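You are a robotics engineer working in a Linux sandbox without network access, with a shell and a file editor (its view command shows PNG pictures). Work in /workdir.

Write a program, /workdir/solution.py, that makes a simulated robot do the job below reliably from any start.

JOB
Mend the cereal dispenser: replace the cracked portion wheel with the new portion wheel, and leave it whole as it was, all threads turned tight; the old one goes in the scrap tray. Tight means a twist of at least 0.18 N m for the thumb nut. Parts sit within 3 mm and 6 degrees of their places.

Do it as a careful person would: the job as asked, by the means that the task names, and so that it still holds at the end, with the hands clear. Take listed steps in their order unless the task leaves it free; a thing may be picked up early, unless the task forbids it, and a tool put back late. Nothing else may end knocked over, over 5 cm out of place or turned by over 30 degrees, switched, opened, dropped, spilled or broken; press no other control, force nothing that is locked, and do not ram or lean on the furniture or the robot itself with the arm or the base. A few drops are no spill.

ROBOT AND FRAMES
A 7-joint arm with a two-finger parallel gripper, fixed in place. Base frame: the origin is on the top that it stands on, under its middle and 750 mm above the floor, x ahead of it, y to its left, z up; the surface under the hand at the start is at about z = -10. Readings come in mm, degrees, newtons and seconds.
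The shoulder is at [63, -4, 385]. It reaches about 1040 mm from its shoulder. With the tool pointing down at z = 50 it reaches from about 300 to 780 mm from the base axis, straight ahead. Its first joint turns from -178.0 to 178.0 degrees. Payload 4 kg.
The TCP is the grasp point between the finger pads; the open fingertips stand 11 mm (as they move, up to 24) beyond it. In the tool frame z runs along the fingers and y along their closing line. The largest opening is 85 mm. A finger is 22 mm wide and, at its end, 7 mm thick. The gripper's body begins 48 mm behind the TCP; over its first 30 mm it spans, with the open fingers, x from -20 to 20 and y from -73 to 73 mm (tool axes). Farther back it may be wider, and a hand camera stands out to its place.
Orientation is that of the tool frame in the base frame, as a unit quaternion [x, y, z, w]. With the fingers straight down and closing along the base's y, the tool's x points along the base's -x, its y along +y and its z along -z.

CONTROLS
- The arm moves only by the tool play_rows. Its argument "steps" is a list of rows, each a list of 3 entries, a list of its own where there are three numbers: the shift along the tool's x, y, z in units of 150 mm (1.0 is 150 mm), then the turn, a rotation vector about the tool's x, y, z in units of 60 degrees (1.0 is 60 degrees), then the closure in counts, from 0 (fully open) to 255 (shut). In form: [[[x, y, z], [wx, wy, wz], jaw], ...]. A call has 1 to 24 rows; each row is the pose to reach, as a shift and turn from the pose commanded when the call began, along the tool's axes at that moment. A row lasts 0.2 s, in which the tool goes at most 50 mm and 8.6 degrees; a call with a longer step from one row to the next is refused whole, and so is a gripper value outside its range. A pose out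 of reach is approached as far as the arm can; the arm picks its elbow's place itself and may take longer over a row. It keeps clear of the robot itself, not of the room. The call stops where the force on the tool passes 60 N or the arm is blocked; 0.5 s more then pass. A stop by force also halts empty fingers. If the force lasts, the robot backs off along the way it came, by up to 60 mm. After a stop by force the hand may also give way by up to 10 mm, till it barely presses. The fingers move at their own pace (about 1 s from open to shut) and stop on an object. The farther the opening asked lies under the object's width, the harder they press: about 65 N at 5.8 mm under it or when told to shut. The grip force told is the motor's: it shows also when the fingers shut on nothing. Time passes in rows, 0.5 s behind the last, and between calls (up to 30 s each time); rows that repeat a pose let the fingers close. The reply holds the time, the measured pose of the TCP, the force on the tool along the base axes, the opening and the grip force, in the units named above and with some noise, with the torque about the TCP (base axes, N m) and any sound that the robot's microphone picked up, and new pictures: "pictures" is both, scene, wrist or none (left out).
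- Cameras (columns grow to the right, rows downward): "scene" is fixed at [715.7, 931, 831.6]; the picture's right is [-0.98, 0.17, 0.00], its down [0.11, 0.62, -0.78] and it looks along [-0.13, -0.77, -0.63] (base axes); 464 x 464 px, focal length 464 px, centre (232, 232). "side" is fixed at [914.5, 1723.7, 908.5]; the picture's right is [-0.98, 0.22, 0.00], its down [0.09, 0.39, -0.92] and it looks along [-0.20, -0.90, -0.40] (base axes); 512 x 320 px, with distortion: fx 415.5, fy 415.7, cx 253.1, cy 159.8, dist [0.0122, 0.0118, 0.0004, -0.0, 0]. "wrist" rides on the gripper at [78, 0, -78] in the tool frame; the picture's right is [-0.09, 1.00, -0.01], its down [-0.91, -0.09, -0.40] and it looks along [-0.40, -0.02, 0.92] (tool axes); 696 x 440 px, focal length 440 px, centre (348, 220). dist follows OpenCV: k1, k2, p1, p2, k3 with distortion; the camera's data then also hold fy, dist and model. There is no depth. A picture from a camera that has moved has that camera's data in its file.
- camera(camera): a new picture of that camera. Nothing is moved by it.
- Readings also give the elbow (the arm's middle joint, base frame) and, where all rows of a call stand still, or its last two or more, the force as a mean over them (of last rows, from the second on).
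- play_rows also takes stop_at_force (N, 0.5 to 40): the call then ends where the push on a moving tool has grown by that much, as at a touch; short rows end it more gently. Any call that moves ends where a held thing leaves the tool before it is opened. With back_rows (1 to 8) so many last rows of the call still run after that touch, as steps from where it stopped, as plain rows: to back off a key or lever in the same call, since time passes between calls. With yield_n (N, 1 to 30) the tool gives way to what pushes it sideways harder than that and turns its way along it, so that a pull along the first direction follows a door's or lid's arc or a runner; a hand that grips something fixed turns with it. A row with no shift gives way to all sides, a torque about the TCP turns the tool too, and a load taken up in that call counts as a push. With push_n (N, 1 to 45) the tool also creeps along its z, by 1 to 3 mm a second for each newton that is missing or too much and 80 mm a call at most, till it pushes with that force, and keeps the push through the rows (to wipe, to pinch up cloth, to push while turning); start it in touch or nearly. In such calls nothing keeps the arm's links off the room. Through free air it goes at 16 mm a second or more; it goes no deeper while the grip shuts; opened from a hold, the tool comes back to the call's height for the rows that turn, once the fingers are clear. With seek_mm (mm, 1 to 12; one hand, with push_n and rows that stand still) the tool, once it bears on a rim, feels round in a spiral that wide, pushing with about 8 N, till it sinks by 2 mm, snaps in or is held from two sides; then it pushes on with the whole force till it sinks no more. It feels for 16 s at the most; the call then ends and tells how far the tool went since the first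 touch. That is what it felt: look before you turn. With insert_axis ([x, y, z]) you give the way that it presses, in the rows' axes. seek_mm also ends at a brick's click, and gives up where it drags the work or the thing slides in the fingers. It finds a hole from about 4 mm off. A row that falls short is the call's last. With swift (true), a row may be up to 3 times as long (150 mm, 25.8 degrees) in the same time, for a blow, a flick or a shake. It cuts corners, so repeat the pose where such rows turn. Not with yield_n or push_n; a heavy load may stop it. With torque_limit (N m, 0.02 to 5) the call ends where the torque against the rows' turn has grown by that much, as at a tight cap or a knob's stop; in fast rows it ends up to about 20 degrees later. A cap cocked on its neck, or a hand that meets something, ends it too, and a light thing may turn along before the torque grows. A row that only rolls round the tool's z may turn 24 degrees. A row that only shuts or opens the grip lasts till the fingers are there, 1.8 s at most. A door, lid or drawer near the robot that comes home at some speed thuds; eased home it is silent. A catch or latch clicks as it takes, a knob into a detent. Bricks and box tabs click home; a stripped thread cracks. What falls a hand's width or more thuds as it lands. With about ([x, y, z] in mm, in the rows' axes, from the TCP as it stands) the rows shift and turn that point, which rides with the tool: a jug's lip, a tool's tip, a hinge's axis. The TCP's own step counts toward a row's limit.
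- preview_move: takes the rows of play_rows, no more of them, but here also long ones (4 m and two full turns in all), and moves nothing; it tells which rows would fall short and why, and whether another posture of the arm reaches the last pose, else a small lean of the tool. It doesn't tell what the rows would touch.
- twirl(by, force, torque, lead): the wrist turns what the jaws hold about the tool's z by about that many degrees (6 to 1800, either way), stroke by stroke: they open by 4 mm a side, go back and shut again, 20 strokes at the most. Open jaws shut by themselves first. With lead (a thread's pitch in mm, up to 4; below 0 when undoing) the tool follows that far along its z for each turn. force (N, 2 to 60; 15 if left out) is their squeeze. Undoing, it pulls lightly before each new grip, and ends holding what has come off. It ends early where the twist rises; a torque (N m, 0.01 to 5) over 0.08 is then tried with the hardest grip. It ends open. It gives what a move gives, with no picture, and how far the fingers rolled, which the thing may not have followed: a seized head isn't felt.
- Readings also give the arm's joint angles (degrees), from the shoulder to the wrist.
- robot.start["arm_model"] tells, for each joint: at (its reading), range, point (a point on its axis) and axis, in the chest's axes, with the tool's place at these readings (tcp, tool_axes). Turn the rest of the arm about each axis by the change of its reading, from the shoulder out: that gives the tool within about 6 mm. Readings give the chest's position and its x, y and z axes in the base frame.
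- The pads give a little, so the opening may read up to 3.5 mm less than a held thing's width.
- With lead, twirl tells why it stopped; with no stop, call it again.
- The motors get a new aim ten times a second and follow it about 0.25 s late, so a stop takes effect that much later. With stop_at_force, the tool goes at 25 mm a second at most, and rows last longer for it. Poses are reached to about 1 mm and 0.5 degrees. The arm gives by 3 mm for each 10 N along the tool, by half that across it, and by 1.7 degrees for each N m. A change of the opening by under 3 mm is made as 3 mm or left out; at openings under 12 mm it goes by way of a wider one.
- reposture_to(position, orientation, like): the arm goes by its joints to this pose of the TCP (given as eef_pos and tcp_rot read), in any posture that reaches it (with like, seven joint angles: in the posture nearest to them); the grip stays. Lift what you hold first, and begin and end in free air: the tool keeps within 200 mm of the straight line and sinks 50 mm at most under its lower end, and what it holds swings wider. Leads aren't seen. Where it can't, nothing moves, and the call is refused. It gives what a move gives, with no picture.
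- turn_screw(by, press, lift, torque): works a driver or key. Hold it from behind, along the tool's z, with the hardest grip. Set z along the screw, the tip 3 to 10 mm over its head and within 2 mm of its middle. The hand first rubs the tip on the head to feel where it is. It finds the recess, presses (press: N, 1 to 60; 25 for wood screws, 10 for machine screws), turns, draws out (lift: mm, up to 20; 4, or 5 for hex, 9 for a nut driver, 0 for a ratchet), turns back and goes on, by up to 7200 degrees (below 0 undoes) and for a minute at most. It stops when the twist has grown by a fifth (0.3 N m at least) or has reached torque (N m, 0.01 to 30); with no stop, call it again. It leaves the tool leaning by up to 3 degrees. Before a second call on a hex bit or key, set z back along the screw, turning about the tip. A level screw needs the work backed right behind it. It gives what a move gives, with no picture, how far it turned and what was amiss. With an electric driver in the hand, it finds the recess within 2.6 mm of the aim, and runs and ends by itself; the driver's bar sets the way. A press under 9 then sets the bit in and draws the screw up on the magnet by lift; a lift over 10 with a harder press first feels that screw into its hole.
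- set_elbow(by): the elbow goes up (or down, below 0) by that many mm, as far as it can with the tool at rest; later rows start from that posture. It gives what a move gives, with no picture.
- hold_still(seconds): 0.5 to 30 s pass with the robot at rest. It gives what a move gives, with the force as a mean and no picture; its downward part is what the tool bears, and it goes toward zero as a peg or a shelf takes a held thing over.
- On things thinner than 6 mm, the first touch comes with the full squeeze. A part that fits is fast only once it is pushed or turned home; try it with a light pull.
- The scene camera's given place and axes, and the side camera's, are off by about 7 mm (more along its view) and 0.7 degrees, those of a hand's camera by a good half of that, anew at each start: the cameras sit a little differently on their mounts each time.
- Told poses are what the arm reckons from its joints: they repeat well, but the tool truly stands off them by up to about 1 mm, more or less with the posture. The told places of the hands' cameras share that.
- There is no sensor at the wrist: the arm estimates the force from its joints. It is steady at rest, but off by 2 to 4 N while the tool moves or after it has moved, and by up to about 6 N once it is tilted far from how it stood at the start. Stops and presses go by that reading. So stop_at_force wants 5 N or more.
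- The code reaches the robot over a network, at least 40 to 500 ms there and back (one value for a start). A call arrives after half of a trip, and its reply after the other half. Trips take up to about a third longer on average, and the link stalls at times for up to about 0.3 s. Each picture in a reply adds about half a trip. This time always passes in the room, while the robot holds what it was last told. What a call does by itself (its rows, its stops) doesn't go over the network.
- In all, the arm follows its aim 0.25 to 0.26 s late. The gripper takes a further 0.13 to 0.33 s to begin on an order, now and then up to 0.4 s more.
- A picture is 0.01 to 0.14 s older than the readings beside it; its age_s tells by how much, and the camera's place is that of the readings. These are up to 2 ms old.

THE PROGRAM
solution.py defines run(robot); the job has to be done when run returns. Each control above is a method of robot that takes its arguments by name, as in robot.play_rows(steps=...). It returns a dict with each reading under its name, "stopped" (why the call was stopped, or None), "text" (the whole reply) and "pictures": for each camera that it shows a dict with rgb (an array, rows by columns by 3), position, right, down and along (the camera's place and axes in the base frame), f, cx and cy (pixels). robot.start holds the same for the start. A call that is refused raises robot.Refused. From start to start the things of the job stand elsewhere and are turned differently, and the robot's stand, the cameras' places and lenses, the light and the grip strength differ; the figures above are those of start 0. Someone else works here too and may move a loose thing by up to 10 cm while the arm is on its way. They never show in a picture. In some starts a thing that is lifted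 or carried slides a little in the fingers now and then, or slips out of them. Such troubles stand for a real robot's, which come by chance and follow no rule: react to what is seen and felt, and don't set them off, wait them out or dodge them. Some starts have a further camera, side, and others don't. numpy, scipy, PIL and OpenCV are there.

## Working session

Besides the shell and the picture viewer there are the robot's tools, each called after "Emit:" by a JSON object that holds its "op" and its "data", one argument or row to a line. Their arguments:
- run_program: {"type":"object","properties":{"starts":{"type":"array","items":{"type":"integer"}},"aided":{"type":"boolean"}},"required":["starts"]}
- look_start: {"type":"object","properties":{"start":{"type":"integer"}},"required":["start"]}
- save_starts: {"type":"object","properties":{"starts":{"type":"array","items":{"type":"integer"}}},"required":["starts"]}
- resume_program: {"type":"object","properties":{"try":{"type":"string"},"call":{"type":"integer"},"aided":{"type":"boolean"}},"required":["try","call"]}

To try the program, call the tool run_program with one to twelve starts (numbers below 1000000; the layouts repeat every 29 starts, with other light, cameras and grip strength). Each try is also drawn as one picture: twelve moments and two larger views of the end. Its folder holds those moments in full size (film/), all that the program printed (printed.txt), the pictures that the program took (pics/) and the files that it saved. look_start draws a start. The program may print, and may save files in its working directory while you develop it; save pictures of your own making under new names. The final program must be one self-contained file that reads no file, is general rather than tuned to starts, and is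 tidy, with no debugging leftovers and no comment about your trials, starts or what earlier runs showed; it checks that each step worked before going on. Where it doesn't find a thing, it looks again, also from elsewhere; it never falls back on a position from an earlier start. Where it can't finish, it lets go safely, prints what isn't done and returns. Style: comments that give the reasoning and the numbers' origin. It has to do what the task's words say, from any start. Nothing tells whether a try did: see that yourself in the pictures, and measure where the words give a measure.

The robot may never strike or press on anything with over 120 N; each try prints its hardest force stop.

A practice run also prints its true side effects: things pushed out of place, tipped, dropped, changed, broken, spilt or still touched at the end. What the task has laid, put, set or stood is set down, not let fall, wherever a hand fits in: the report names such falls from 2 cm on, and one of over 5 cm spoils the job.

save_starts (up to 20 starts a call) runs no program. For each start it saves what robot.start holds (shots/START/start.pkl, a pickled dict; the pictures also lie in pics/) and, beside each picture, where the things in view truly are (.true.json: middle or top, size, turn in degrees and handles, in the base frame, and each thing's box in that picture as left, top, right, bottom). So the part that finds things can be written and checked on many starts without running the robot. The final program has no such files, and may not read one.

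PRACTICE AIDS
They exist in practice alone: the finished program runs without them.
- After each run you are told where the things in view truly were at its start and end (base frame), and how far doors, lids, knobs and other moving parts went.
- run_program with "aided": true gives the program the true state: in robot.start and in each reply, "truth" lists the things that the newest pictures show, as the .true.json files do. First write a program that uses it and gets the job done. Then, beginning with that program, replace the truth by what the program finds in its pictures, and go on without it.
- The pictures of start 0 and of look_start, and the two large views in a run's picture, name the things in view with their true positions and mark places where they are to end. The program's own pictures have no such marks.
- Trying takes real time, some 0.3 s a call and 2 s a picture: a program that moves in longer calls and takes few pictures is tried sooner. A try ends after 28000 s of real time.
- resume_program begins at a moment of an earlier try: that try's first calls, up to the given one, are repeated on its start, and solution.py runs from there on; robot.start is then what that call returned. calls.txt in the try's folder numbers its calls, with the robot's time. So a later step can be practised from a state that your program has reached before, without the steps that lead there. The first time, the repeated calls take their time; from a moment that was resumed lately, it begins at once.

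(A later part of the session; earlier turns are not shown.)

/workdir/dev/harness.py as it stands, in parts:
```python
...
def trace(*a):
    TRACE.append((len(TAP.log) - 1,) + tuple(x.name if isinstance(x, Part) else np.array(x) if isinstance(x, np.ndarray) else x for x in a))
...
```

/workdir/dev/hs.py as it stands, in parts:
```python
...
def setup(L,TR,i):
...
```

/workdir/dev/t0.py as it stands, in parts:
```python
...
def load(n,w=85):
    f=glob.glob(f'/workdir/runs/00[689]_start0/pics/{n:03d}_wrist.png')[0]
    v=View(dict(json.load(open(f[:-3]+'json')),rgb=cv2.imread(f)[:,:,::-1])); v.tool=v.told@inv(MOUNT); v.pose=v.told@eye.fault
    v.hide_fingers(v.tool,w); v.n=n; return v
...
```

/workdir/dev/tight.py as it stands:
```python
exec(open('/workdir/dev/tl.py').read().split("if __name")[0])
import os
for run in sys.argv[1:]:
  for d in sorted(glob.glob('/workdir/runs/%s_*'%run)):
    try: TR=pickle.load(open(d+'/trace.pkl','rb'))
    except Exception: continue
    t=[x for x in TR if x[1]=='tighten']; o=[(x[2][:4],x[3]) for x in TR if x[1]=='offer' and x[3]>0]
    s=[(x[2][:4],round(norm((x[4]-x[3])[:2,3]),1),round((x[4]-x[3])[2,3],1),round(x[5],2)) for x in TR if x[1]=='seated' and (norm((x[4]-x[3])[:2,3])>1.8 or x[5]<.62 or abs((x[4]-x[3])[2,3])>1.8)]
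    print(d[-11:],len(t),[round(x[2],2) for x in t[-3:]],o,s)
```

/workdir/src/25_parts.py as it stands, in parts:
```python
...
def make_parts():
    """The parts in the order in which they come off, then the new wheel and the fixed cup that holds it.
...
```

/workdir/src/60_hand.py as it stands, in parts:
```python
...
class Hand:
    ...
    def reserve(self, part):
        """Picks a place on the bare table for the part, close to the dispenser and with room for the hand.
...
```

Emit:
{"op": "run_program", "data": {
  "starts": [5080,5088,5098,5057,5014,5042,5025,5008,5035,5049,5046,5078]
}}

```text
start 5080: the program ran to its end; ended at 609 s after 299 calls; force stops 0; side effects: none; picture: runs/037_start5080/film.png
truly, at the start (base frame, mm): portion wheel middle [500.0, 223.0, 24.0], turned 9.0 degrees; baffle plate middle [330.0, 259.0, 117.0], turned 11.0 degrees; cereal stirrer middle [341.0, 253.0, 142.0], turned 11.0 degrees; cereal hopper middle [332.0, 251.0, 163.0], turned 11.0 degrees; hopper lid middle [332.0, 251.0, 223.0], turned 11.0 degrees; thumb nut middle [332.0, 251.0, 159.0], turned 11.0 degrees; cracked portion wheel middle [332.0, 251.0, 108.0], turned 11.0 degrees; scrap top [588.0, 436.0, 3.0], turned 0.0 degrees; leaflet middle [-7.0, 433.0, 124.0], turned 23.0 degrees
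truly, at the end (base frame, mm): portion wheel middle [332.0, 251.0, 108.0], turned 14.0 degrees; baffle plate middle [331.0, 260.0, 117.0], turned 11.0 degrees; cereal stirrer middle [341.0, 253.0, 142.0], turned 12.0 degrees; cereal hopper middle [332.0, 252.0, 163.0], turned 11.0 degrees; hopper lid middle [332.0, 252.0, 223.0], turned 11.0 degrees; thumb nut middle [332.0, 251.0, 159.0], turned -42.0 degrees; cracked portion wheel middle [588.0, 438.0, 28.0], turned 41.0 degrees; scrap top [588.0, 436.0, 3.0], turned 0.0 degrees; scrap tray middle [588.0, 436.0, 14.0], turned 0.0 degrees
The dispenser is mended.
real 634 s, cpu 19, calls 299

start 5088: the program ran to its end; ended at 608 s after 310 calls; force stops 0; side effects: none; picture: runs/037_start5088/film.png
truly, at the start (base frame, mm): portion wheel middle [224.0, 444.0, 19.0], turned -116.0 degrees; baffle plate middle [198.0, 632.0, 119.0], turned -85.0 degrees; cereal stirrer middle [190.0, 621.0, 145.0], turned -85.0 degrees; cereal hopper middle [189.0, 631.0, 168.0], turned -85.0 degrees; hopper lid middle [189.0, 631.0, 232.0], turned -85.0 degrees; thumb nut middle [189.0, 631.0, 163.0], turned -85.0 degrees; cracked portion wheel middle [189.0, 631.0, 109.0], turned -85.0 degrees; scrap top [462.0, 374.0, -3.0], turned -69.0 degrees
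truly, at the end (base frame, mm): portion wheel middle [189.0, 632.0, 109.0], turned -145.0 degrees; baffle plate middle [198.0, 632.0, 119.0], turned -85.0 degrees; cereal stirrer middle [190.0, 621.0, 145.0], turned -85.0 degrees; cereal hopper middle [189.0, 632.0, 168.0], turned -88.0 degrees; hopper lid middle [190.0, 632.0, 232.0], turned -85.0 degrees; thumb nut middle [189.0, 631.0, 163.0], turned -85.0 degrees; cracked portion wheel middle [464.0, 373.0, 23.0], turned 141.0 degrees; scrap top [462.0, 374.0, -3.0], turned -69.0 degrees; scrap tray middle [462.0, 374.0, 8.0], turned -69.0 degrees; handle board middle [371.0, -4.0, 63.0], turned -144.0 degrees; cross divider middle [309.0, 83.0, 20.0], turned -144.0 degrees; cross divider middle [340.0, 39.0, 20.0], turned -144.0 degrees; divider rest middle [340.0, 39.0, 3.0], turned -144.0 degrees
The dispenser is mended.
real 630 s, cpu 18, calls 310

start 5098: the program ran to its end; ended at 648 s after 337 calls; force stops 0; side effects: none; picture: runs/037_start5098/film.png
truly, at the start (base frame, mm): portion wheel middle [259.0, 158.0, 15.0], turned -149.0 degrees; baffle plate middle [511.0, 156.0, 110.0], turned -143.0 degrees; cereal stirrer middle [499.0, 157.0, 135.0], turned -143.0 degrees; cereal hopper middle [506.0, 163.0, 157.0], turned -143.0 degrees; hopper lid middle [506.0, 163.0, 218.0], turned -143.0 degrees; thumb nut middle [506.0, 163.0, 153.0], turned -143.0 degrees; cracked portion wheel middle [506.0, 163.0, 101.0], turned -143.0 degrees; scrap top [383.0, -52.0, -6.0], turned -107.0 degrees
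truly, at the end (base frame, mm): portion wheel middle [507.0, 163.0, 101.0], turned 157.0 degrees; baffle plate middle [512.0, 156.0, 110.0], turned -143.0 degrees; cereal stirrer middle [499.0, 157.0, 135.0], turned -143.0 degrees; cereal hopper middle [507.0, 162.0, 157.0], turned -142.0 degrees; hopper lid middle [506.0, 162.0, 218.0], turned -143.0 degrees; thumb nut middle [506.0, 163.0, 153.0], turned -20.0 degrees; cracked portion wheel middle [383.0, -51.0, 19.0], turned 180.0 degrees; scrap top [383.0, -53.0, -6.0], turned -107.0 degrees; scrap tray middle [383.0, -53.0, 5.0], turned -107.0 degrees; handle board middle [61.0, -315.0, 65.0], turned -167.0 degrees; cross divider middle [35.0, -203.0, 19.0], turned -167.0 degrees; cross divider middle [48.0, -259.0, 19.0], turned -167.0 degrees; divider rest middle [48.0, -259.0, 1.0], turned -167.0 degrees
The dispenser is mended.
real 700 s, cpu 15, calls 337

start 5057: the program ran to its end; ended at 660 s after 312 calls; force stops 0; side effects: none; picture: runs/037_start5057/film.png
truly, at the start (base frame, mm): portion wheel middle [556.0, -211.0, 22.0], turned 178.0 degrees; baffle plate middle [476.0, -37.0, 118.0], turned -34.0 degrees; cereal stirrer middle [479.0, -49.0, 144.0], turned -34.0 degrees; cereal hopper middle [471.0, -44.0, 166.0], turned -34.0 degrees; hopper lid middle [471.0, -44.0, 228.0], turned -34.0 degrees; thumb nut middle [471.0, -44.0, 161.0], turned -34.0 degrees; cracked portion wheel middle [471.0, -44.0, 109.0], turned -34.0 degrees; scrap top [750.0, -94.0, 1.0], turned -22.0 degrees; leaflet middle [351.0, 338.0, 127.0], turned -30.0 degrees
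truly, at the end (base frame, mm): portion wheel middle [472.0, -44.0, 109.0], turned -153.0 degrees; baffle plate middle [476.0, -37.0, 118.0], turned -35.0 degrees; cereal stirrer middle [479.0, -49.0, 144.0], turned -33.0 degrees; cereal hopper middle [471.0, -43.0, 166.0], turned -35.0 degrees; hopper lid middle [471.0, -43.0, 228.0], turned -33.0 degrees; thumb nut middle [471.0, -44.0, 161.0], turned 56.0 degrees; cracked portion wheel middle [751.0, -96.0, 26.0], turned -87.0 degrees; scrap top [750.0, -94.0, 1.0], turned -22.0 degrees; scrap tray middle [750.0, -94.0, 12.0], turned -22.0 degrees
The dispenser is mended.
real 694 s, cpu 14, calls 312

start 5014: the program ran to its end; ended at 737 s after 337 calls; force stops 0; side effects: none; picture: runs/037_start5014/film.png
truly, at the start (base frame, mm): portion wheel middle [379.0, 80.0, 18.0], turned 70.0 degrees; baffle plate middle [560.0, 229.0, 114.0], turned -132.0 degrees; cereal stirrer middle [548.0, 228.0, 139.0], turned -132.0 degrees; cereal hopper middle [554.0, 235.0, 161.0], turned -132.0 degrees; hopper lid middle [554.0, 235.0, 223.0], turned -132.0 degrees; thumb nut middle [554.0, 235.0, 157.0], turned -132.0 degrees; cracked portion wheel middle [554.0, 235.0, 105.0], turned -132.0 degrees; scrap top [435.0, -99.0, -2.0], turned -127.0 degrees; scrap tray middle [435.0, -99.0, 10.0], turned -127.0 degrees
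truly, at the end (base frame, mm): portion wheel middle [554.0, 235.0, 105.0], turned 46.0 degrees; baffle plate middle [560.0, 229.0, 114.0], turned -132.0 degrees; cereal stirrer middle [548.0, 228.0, 139.0], turned -133.0 degrees; cereal hopper middle [554.0, 235.0, 161.0], turned -132.0 degrees; hopper lid middle [554.0, 235.0, 223.0], turned -136.0 degrees; thumb nut middle [554.0, 235.0, 157.0], turned 95.0 degrees; cracked portion wheel middle [433.0, -101.0, 23.0], turned 119.0 degrees; scrap top [435.0, -99.0, -2.0], turned -127.0 degrees; scrap tray middle [435.0, -99.0, 10.0], turned -127.0 degrees; handle board middle [254.0, -261.0, 62.0], turned -78.0 degrees
The dispenser is mended.
real 757 s, cpu 15, calls 337

start 5042: the program ran to its end; ended at 865 s after 362 calls; force stops 0; side effects: none; picture: runs/037_start5042/film.png
truly, at the start (base frame, mm): portion wheel middle [518.0, 0.0, 19.0], turned 137.0 degrees; baffle plate middle [648.0, 112.0, 117.0], turned -147.0 degrees; cereal stirrer middle [635.0, 114.0, 142.0], turned -147.0 degrees; cereal hopper middle [644.0, 119.0, 165.0], turned -147.0 degrees; hopper lid middle [644.0, 119.0, 227.0], turned -147.0 degrees; thumb nut middle [644.0, 119.0, 160.0], turned -147.0 degrees; cracked portion wheel middle [644.0, 119.0, 107.0], turned -147.0 degrees; scrap top [438.0, -227.0, -2.0], turned -126.0 degrees
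truly, at the end (base frame, mm): portion wheel middle [644.0, 120.0, 107.0], turned 92.0 degrees; baffle plate middle [649.0, 113.0, 117.0], turned -148.0 degrees; cereal stirrer middle [636.0, 114.0, 142.0], turned -148.0 degrees; cereal hopper middle [645.0, 120.0, 165.0], turned -148.0 degrees; hopper lid middle [644.0, 120.0, 227.0], turned -158.0 degrees; thumb nut middle [644.0, 119.0, 160.0], turned -132.0 degrees; cracked portion wheel middle [438.0, -229.0, 23.0], turned 37.0 degrees; scrap top [438.0, -227.0, -2.0], turned -126.0 degrees; scrap tray middle [438.0, -227.0, 9.0], turned -126.0 degrees
the lid is not between the fingers; trying again
   [208] heard: thud
   [208] t=518 STOP stopped in row 10: the held thing left the tool; the commanded pose is now the measured on
the arm did not arrive: stopped in row 10: the held thing le; trying again
The dispenser is mended.
real 882 s, cpu 20, calls 362

start 5025: the program ran to its end; ended at 682 s after 355 calls; force stops 0; side effects: none; picture: runs/037_start5025/film.png
truly, at the start (base frame, mm): portion wheel middle [289.0, 38.0, 24.0], turned -139.0 degrees; baffle plate middle [494.0, 260.0, 126.0], turned -123.0 degrees; cereal stirrer middle [481.0, 256.0, 152.0], turned -123.0 degrees; cereal hopper middle [486.0, 264.0, 176.0], turned -123.0 degrees; hopper lid middle [486.0, 264.0, 241.0], turned -123.0 degrees; thumb nut middle [486.0, 264.0, 171.0], turned -123.0 degrees; cracked portion wheel middle [486.0, 264.0, 116.0], turned -123.0 degrees; scrap top [494.0, -59.0, 2.0], turned -93.0 degrees
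truly, at the end (base frame, mm): portion wheel middle [486.0, 264.0, 116.0], turned 177.0 degrees; baffle plate middle [494.0, 259.0, 126.0], turned -123.0 degrees; cereal stirrer middle [481.0, 255.0, 152.0], turned -123.0 degrees; cereal hopper middle [487.0, 264.0, 176.0], turned -123.0 degrees; hopper lid middle [486.0, 265.0, 241.0], turned -123.0 degrees; thumb nut middle [486.0, 264.0, 171.0], turned 94.0 degrees; cracked portion wheel middle [495.0, -57.0, 28.0], turned -160.0 degrees; scrap top [494.0, -59.0, 2.0], turned -93.0 degrees; scrap tray middle [494.0, -59.0, 13.0], turned -93.0 degrees
The dispenser is mended.
real 730 s, cpu 14, calls 355

start 5008: the program ran to its end; ended at 718 s after 367 calls; force stops 0; side effects: none; picture: runs/037_start5008/film.png
truly, at the start (base frame, mm): portion wheel middle [506.0, 63.0, 20.0], turned 64.0 degrees; baffle plate middle [532.0, 242.0, 113.0], turned -129.0 degrees; cereal stirrer middle [520.0, 240.0, 137.0], turned -129.0 degrees; cereal hopper middle [526.0, 247.0, 158.0], turned -129.0 degrees; hopper lid middle [526.0, 247.0, 217.0], turned -129.0 degrees; thumb nut middle [526.0, 247.0, 154.0], turned -129.0 degrees; cracked portion wheel middle [526.0, 247.0, 103.0], turned -129.0 degrees; scrap top [457.0, -111.0, 0.0], turned -107.0 degrees
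truly, at the end (base frame, mm): portion wheel middle [526.0, 247.0, 103.0], turned 50.0 degrees; baffle plate middle [532.0, 242.0, 113.0], turned -128.0 degrees; cereal stirrer middle [520.0, 240.0, 137.0], turned -129.0 degrees; cereal hopper middle [526.0, 247.0, 158.0], turned -130.0 degrees; hopper lid middle [527.0, 248.0, 217.0], turned -129.0 degrees; thumb nut middle [526.0, 247.0, 154.0], turned 129.0 degrees; cracked portion wheel middle [458.0, -110.0, 24.0], turned -172.0 degrees; scrap top [457.0, -111.0, 0.0], turned -107.0 degrees; scrap tray middle [457.0, -111.0, 12.0], turned -107.0 degrees
   [129] t=272 STOP stopped in row 8: the held thing left the tool; the commanded pose is now the measured one
the arm did not arrive: stopped in row 8: the held thing lef; trying again
the baffle plate is not between the fingers; trying again
The dispenser is mended.
real 775 s, cpu 19, calls 367

start 5035: the program ran to its end; ended at 731 s after 367 calls; force stops 0; side effects: none; picture: runs/037_start5035/film.png
truly, at the start (base frame, mm): portion wheel middle [366.0, 166.0, 20.0], turned -173.0 degrees; baffle plate middle [528.0, 312.0, 113.0], turned -128.0 degrees; cereal stirrer middle [516.0, 309.0, 137.0], turned -128.0 degrees; cereal hopper middle [522.0, 317.0, 158.0], turned -128.0 degrees; hopper lid middle [522.0, 317.0, 218.0], turned -128.0 degrees; thumb nut middle [522.0, 317.0, 154.0], turned -128.0 degrees; cracked portion wheel middle [522.0, 317.0, 104.0], turned -128.0 degrees; scrap top [486.0, 32.0, 0.0], turned -123.0 degrees; scrap tray middle [486.0, 32.0, 10.0], turned -123.0 degrees
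truly, at the end (base frame, mm): portion wheel middle [522.0, 317.0, 104.0], turned 173.0 degrees; baffle plate middle [528.0, 312.0, 113.0], turned -128.0 degrees; cereal stirrer middle [519.0, 325.0, 137.0], turned 111.0 degrees; cereal hopper middle [522.0, 316.0, 158.0], turned -128.0 degrees; hopper lid middle [522.0, 316.0, 218.0], turned -133.0 degrees; thumb nut middle [522.0, 317.0, 154.0], turned -108.0 degrees; cracked portion wheel middle [487.0, 32.0, 24.0], turned 161.0 degrees; scrap top [486.0, 32.0, 0.0], turned -123.0 degrees; scrap tray middle [486.0, 32.0, 10.0], turned -123.0 degrees; cross divider middle [198.0, -186.0, 26.0], turned -161.0 degrees; handle board middle [237.0, -297.0, 73.0], turned -161.0 degrees
   [124] heard: thud
   [124] t=269 STOP stopped in row 11: the held thing left the tool; the commanded pose is now the measured on
the arm did not arrive: stopped in row 11: the held thing le; trying again
the baffle plate is not between the fingers; trying again
The dispenser is mended.
real 779 s, cpu 19, calls 367

start 5049: the program ran to its end; ended at 717 s after 353 calls; force stops 0; side effects: none; picture: runs/037_start5049/film.png
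truly, at the start (base frame, mm): portion wheel middle [455.0, 97.0, 21.0], turned 118.0 degrees; baffle plate middle [512.0, 258.0, 116.0], turned -124.0 degrees; cereal stirrer middle [500.0, 255.0, 141.0], turned -124.0 degrees; cereal hopper middle [506.0, 263.0, 162.0], turned -124.0 degrees; hopper lid middle [506.0, 263.0, 223.0], turned -124.0 degrees; thumb nut middle [506.0, 263.0, 158.0], turned -124.0 degrees; cracked portion wheel middle [506.0, 263.0, 106.0], turned -124.0 degrees; scrap top [355.0, -95.0, 0.0], turned -134.0 degrees
truly, at the end (base frame, mm): portion wheel middle [506.0, 263.0, 106.0], turned 116.0 degrees; baffle plate middle [512.0, 259.0, 116.0], turned -124.0 degrees; cereal stirrer middle [500.0, 255.0, 141.0], turned -124.0 degrees; cereal hopper middle [506.0, 264.0, 162.0], turned -122.0 degrees; hopper lid middle [506.0, 264.0, 223.0], turned -123.0 degrees; thumb nut middle [506.0, 263.0, 158.0], turned 68.0 degrees; cracked portion wheel middle [356.0, -92.0, 25.0], turned -97.0 degrees; scrap top [355.0, -95.0, 0.0], turned -134.0 degrees; handle board middle [282.0, -303.0, 65.0], turned -100.0 degrees; cross divider middle [231.0, -294.0, 23.0], turned -100.0 degrees; scrap tray middle [355.0, -95.0, 12.0], turned -134.0 degrees; divider rest middle [231.0, -294.0, 6.0], turned -100.0 degrees; cross divider middle [179.0, -285.0, 23.0], turned -100.0 degrees; toppings sign middle [95.0, -249.0, 19.0], turned -160.0 degrees
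The dispenser is mended.
real 781 s, cpu 14, calls 353

start 5046: the program ran to its end; ended at 755 s after 330 calls; force stops 0; side effects: none; picture: runs/037_start5046/film.png
truly, at the start (base frame, mm): portion wheel middle [403.0, 82.0, 15.0], turned 101.0 degrees; baffle plate middle [559.0, 138.0, 109.0], turned -143.0 degrees; cereal stirrer middle [547.0, 139.0, 133.0], turned -143.0 degrees; cereal hopper middle [555.0, 144.0, 155.0], turned -143.0 degrees; hopper lid middle [555.0, 144.0, 215.0], turned -143.0 degrees; thumb nut middle [555.0, 144.0, 150.0], turned -143.0 degrees; cracked portion wheel middle [555.0, 144.0, 99.0], turned -143.0 degrees; scrap top [311.0, -68.0, -5.0], turned -161.0 degrees
truly, at the end (base frame, mm): portion wheel middle [554.0, 144.0, 99.0], turned 35.0 degrees; baffle plate middle [559.0, 137.0, 109.0], turned -143.0 degrees; cereal stirrer middle [547.0, 139.0, 133.0], turned -142.0 degrees; cereal hopper middle [555.0, 143.0, 155.0], turned -142.0 degrees; hopper lid middle [555.0, 144.0, 215.0], turned -143.0 degrees; thumb nut middle [555.0, 144.0, 150.0], turned -136.0 degrees; cracked portion wheel middle [310.0, -71.0, 19.0], turned 81.0 degrees; scrap top [311.0, -68.0, -5.0], turned -161.0 degrees; handle board middle [141.0, -329.0, 67.0], turned -159.0 degrees; cross divider middle [121.0, -275.0, 20.0], turned -159.0 degrees; cross divider middle [101.0, -220.0, 20.0], turned -159.0 degrees; scrap tray middle [311.0, -68.0, 7.0], turned -161.0 degrees; divider rest middle [121.0, -275.0, 2.0], turned -159.0 degrees; toppings sign middle [-54.0, -245.0, 11.0], turned 176.0 degrees
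The dispenser is mended.
real 792 s, cpu 15, calls 330

start 5078: the program ran to its end; ended at 764 s after 328 calls; force stops 0; side effects: none; picture: runs/037_start5078/film.png
truly, at the start (base frame, mm): portion wheel middle [455.0, 98.0, 21.0], turned 118.0 degrees; baffle plate middle [512.0, 258.0, 116.0], turned -124.0 degrees; cereal stirrer middle [500.0, 255.0, 141.0], turned -124.0 degrees; cereal hopper middle [506.0, 263.0, 162.0], turned -124.0 degrees; hopper lid middle [506.0, 263.0, 223.0], turned -124.0 degrees; thumb nut middle [506.0, 263.0, 158.0], turned -124.0 degrees; cracked portion wheel middle [506.0, 263.0, 106.0], turned -124.0 degrees; scrap top [355.0, -95.0, 0.0], turned -134.0 degrees; scrap tray middle [355.0, -95.0, 12.0], turned -134.0 degrees
truly, at the end (base frame, mm): portion wheel middle [505.0, 263.0, 106.0], turned 117.0 degrees; baffle plate middle [512.0, 259.0, 116.0], turned -124.0 degrees; cereal stirrer middle [501.0, 255.0, 141.0], turned -125.0 degrees; cereal hopper middle [505.0, 263.0, 162.0], turned -123.0 degrees; hopper lid middle [506.0, 263.0, 223.0], turned -119.0 degrees; thumb nut middle [506.0, 263.0, 158.0], turned 72.0 degrees; cracked portion wheel middle [355.0, -93.0, 25.0], turned -80.0 degrees; scrap top [355.0, -95.0, 0.0], turned -134.0 degrees; handle board middle [282.0, -303.0, 65.0], turned -100.0 degrees; cross divider middle [231.0, -294.0, 23.0], turned -100.0 degrees; cross divider middle [179.0, -285.0, 23.0], turned -100.0 degrees; divider rest middle [231.0, -294.0, 6.0], turned -100.0 degrees; scrap tray middle [355.0, -95.0, 12.0], turned -134.0 degrees; toppings sign middle [95.0, -249.0, 19.0], turned -160.0 degrees
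The dispenser is mended.
real 817 s, cpu 19, calls 328
```

```bash
cd /workdir && python3 dev/tl.py 037_start5042 205 232 | cut -c1-150; python3 dev/tl.py 037_start5008 127 142 -t | cut -c1-150;  python3 dev/tl.py 037_start5035 122 140 -t | cut -c1-150; python3 dev/tight.py 037 | sed 's/np.float64//g'
```

```text
037_start5042 [ 0.98 -6.31]
205 PIC 244_ 
206 t514 1 565.1 328.7 24.8 tw-3 w 37.5 g68 F-0 -0 1 Tz -0.04 
    206 gripped baffle plate (564.9 328.7 -5.9 y-119.8 t0.0)
207 t515 2 stop_a=25 564.5 328.4 33.0 tw-3 w 37.5 g69 F1 -1 -1 Tz 0.02 
208 t518 15 616.1 221.6 218.2 tw-6 w 0.0 g40 F-1 1 1 Tz 0.05 row 10: the held thing left t
    208 trouble the arm did not arrive: stopped in row 10: the held thing left the tool; the commanded pose is now the measured one
209 t519 1 616.0 221.8 218.2 tw-6 w 0.0 g55 F-1 1 1 Tz 0.05 
210 t521 1 615.9 221.8 218.1 tw-6 w 2.1 g0 F-1 1 1 Tz 0.05 
211 t522 1 615.9 221.8 218.1 tw-6 w 22.1 g0 F-1 1 1 Tz 0.05 
212 t526 12 stop_a=25 616.1 221.8 268.0 tw-6 w 22.1 g0 F0 0 -1 Tz 0.05 
213 t531 16 656.3 101.5 301.5 tw-78 w 85.1 g0 F0 0 0 Tz -0.07 
214 PIC 254_ 
215 t537 21 601.6 294.1 301.2 tw46 w 85.1 g0 F0 -0 1 Tz -0.03 
216 t540 8 575.6 342.3 302.1 tw78 w 85.1 g0 F0 -0 1 Tz -0.01 
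217 PIC 257_ 
218 t547 16 660.5 289.7 179.6 tw0 w 85.1 g0 F-1 -1 -0 Tz 0.01 
219 PIC 260_ 
220 t552 15 601.3 268.2 77.6 tw72 w 59.1 g0 F0 0 -0 Tz 0.03 
221 PIC 262_ 
    221 hover baffle plate 3.13 0.69
222 t555 3 602.3 268.6 48.6 tw73 w 59.1 g0 F0 -0 0 Tz -0.04 
223 t557 5 stop_a=7.0 603.5 269.6 28.4 tw73 w 59.1 g0 F0 0 3 Tz 0.16 
224 PIC 265_ 
225 t560 1 603.4 269.3 28.7 tw73 w 36.8 g68 F0 -0 4 Tz 0.18 
    225 gripped baffle plate (603.4 269.0 -1.7 y-125.6 t0.1)
226 t561 2 stop_a=25 603.1 269.1 36.6 tw73 w 36.8 g68 F0 -0 -1 Tz 0.08 
227 t565 13 644.1 120.4 209.2 tw66 w 36.3 g69 F-1 0 2 Tz -0.03 
228 t567 6 stop_a=7.0 643.1 119.3 183.8 tw66 w 36.3 g69 F-0 0 2 Tz 0.09 
229 PIC 270_ 
    229 hold baffle plate (642.9 119.1 153.4 y-147.1 t0.2) (644.1 123.0 153.1 y-148.6 t14.7) 0.88
230 t570 3 643.7 123.7 169.8 tw66 w 36.3 g69 F-1 -1 0 Tz -0.01 
231 t572 8 stop_a=7.0 643.7 123.6 138.6 tw66 w 36.3 g68 F-1 -0 6 Tz -0.05 
    231 offer baffle plate 0 -0.121 (643.2 119.5 107.9 y-147.2 t0.0)
232 t574 1 643.6 123.6 138.4 tw66 w 36.3 g6 F-1 1 1 Tz -0.09 
037_start5008 [ 0.93 -4.3 ]
    127 gripped baffle plate (525.9 246.7 103.1 y-129.2 t0.0)
    129 trouble the arm did not arrive: stopped in row 8: the held thing left the tool; the commanded pose is now the measured one
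    142 hover baffle plate 1.13 0.839
037_start5035 [ 0.93 -3.79]
    122 gripped stirrer (522.4 316.5 127.5 y-8.0 t0.0)
    124 trouble the arm did not arrive: stopped in row 11: the held thing left the tool; the commanded pose is now the measured one
    135 confirm stirrer (644.5 102.9 5.2 y111.0 t0.6) (643.9 103.7 6.4 y111.1 t0.3) 0.947
    137 confirm stirrer (643.9 103.7 6.4 y111.1 t0.3) (644.7 103.5 7.9 y111.0 t0.2) 0.892
    137 hover stirrer 1.77 0.7
    140 confirm stirrer (644.7 103.5 7.9 y111.0 t0.2) (644.5 103.9 8.0 y111.0 t0.1) 0.941
7_start5008 11 [0.14, 0.17, 0.56] [] [('thum', (1.1), (-2.9), (0.94))]
7_start5014 5 [0.14, 0.03, 0.7] [] [('thum', (1.5), (-3.2), (0.93)), ('hopp', (1.9), (0.5), (0.85))]
7_start5025 12 [0.25, 0.27, 0.61] [] [('thum', (0.6), (-2.4), (0.92))]
7_start5035 12 [0.32, 0.27, 0.56] [] []
7_start5042 1 [0.8] [] [('thum', (1.2), (-2.9), (0.97))]
7_start5046 7 [0.18, 0.26, 0.56] [] [('thum', (1.0), (-2.5), (0.84))]
7_start5049 19 [0.4, 0.41, 0.65] [] []
7_start5057 9 [0.16, 0.22, 0.66] [] []
7_start5078 1 [0.85] [] [('thum', (1.2), (-2.7), (0.95))]
7_start5080 1 [0.77] [] []
7_start5088 8 [0.36, 0.37, 0.79] [] [('thum', (0.9), (-2.6), (0.85))]
7_start5098 4 [0.44, 0.42, 0.67] [] []
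```

```bash
cd /workdir && cat dev/hs.py && cat > dev/t_room.py <<'E'
exec(open('/workdir/dev/hs.py').read())
import os
out=[]
for d in sorted(glob.glob('/workdir/runs/03[017]_*')):
    L=Log(os.path.basename(d)); TR=pickle.load(open(d+'/trace.pkl','rb'))
    i=[t[0] for t in TR if t[1]=='survey'][0]
    R=setup(L,TR,i); h=R.hand if hasattr(R,'hand') else R
    n=0
    while n<30 and h.reserve(make_parts()[1]): n+=1
    out.append((L.start%29,n))
print(sorted(out,key=lambda x:x[1]))
E
python3 dev/t_room.py
```

```text
"""far search test: t_far.py runs..."""
exec(open('/workdir/dev/tl.py').read().split("if __name__")[0])
import collections,time
def setup(L,TR,i):
    h=Hand.__new__(Hand); h.eye=Eye(); *h.parts,cup=make_parts(); h.held=None
    c=[t for t in TR if t[1]=='centre' and t[0]<=i][-1]; h.eye.scale,h.eye.table,h.eye.fault=c[3:6]
    if not hasattr(L,'table'):
        i0=[t for t in TR if t[1]=='centre'][0][0]
        L.table=Table(c[4],c[2],[L.view(j,c[5]) for j in L.idx if 0<j<=i0])
        L.table.tray=[t for t in TR if t[1]=='survey'][0][3]
    h.table=L.table
    T={}
    for j in range(i+1): T.update(L.truth(j))
    for p in h.parts:
        t=T.get(TN[p.name])
        if t is None: continue
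        xy=np.array(t['centre'][:2]); yaw=t['yaw']
        if p.name=='baffle plate': xy=xy-8.7*h.eye.scale*toward(yaw+90)
        if p.name=='stirrer': xy=xy-10*h.eye.scale*toward(yaw)
        p.pose=upright(xy,t['foot_top_z'][0],yaw)
    return hTraceback (most recent call last):
  File "/workdir/dev/t_room.py", line 9, in <module>
    while n<30 and h.reserve(make_parts()[1]): n+=1
                   ~~~~~~~~~^^^^^^^^^^^^^^^^^
  File "/workdir/src/60_hand.py", line 174, in reserve
    self.berths.pop(part, None)
    ^^^^^^^^^^^
AttributeError: 'Hand' object has no attribute 'berths'
```

```bash
cd /workdir && sed -i 's/    n=0$/    n=0; h.berths={}/' dev/t_room.py && python3 dev/t_room.py
```

```text
[(16, 6), (1, 6), (2, 6), (11, 6), (26, 7), (7, 7), (18, 8), (22, 8), (4, 8), (6, 8), (8, 8), (13, 8), (19, 9), (21, 9), (24, 9), (25, 9), (27, 9), (28, 9), (5, 9), (18, 9), (25, 9), (17, 10), (20, 10), (23, 10), (0, 10), (8, 10), (9, 10), (20, 10), (26, 10), (0, 10), (3, 10), (5, 10), (23, 10), (15, 11), (3, 11), (3, 12)]
```

```bash
cd /workdir && cat > dev/t_run.py <<'E'
import glob,pickle,numpy as np
v=[];u=[];o=[]
for d in sorted(glob.glob('/workdir/runs/02[3-6]*')+glob.glob('/workdir/runs/03*')):
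    try: TR=pickle.load(open(d+'/trace.pkl','rb'))
    except Exception: continue
    s=[x for x in TR if x[1]=='stroke']; of=[x for x in TR if x[1]=='offer' and x[2]=='thumb nut']
    if s:
        v.append(round((247.5+sum(x[3] for x in s))*1.25/360,1)); o.append(round(of[-1][4],1)); u.append(len(of))
print(np.sort(v)); print(np.sort(o)); print(np.bincount(u))
E
python3 dev/t_run.py; cat dev/sub.py
```

```text
[ 6.5  6.5  6.6  6.6  6.6  6.6  6.6  6.7  6.7  6.7  6.8  6.8  6.8  7.
  7.   7.4  7.4  7.5  7.5  7.5  7.5  7.5  7.5  7.5  7.6  7.6  7.6  7.6
  7.6  7.6  7.7  7.9  7.9  8.   8.1  8.1  8.2  8.3  8.4  8.4  8.4  8.4
  8.5  8.5  8.5  8.5  8.5  8.6  8.6  8.6  8.6  8.6  8.6  8.7  8.7  8.7
  8.8  8.8  8.8  8.8  8.9  8.9  8.9  8.9  8.9  9.   9.5  9.5 22. ]
[2.4 5.3 5.3 5.3 5.7 5.7 5.8 6.  6.  6.1 6.1 6.1 6.2 6.2 6.2 6.2 6.3 6.4
 6.5 6.5 6.6 6.6 6.6 6.7 6.8 6.8 6.8 6.9 7.  7.  7.  7.1 7.1 7.1 7.1 7.1
 7.2 7.2 7.2 7.3 7.3 7.3 7.4 7.4 7.4 7.6 7.6 7.7 7.7 7.7 7.7 7.7 7.8 7.9
 7.9 8.1 8.2 8.2 8.2 8.3 8.3 8.3 8.4 8.5 8.6 8.6 8.8 8.8 9.2]
[ 0 67  1  1]
def sub(p,*pairs):
    s=open(p).read()
    for a,b in pairs:
        assert a in s,(p,a)
        s=s.replace(a,b)
    open(p,'w').write(s)
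def between(p,a,b,new):
    s=open(p).read(); i=s.index(a); j=s.index(b,i) if b else len(s)
    open(p,'w').write(s[:i]+new+s[j:])
```

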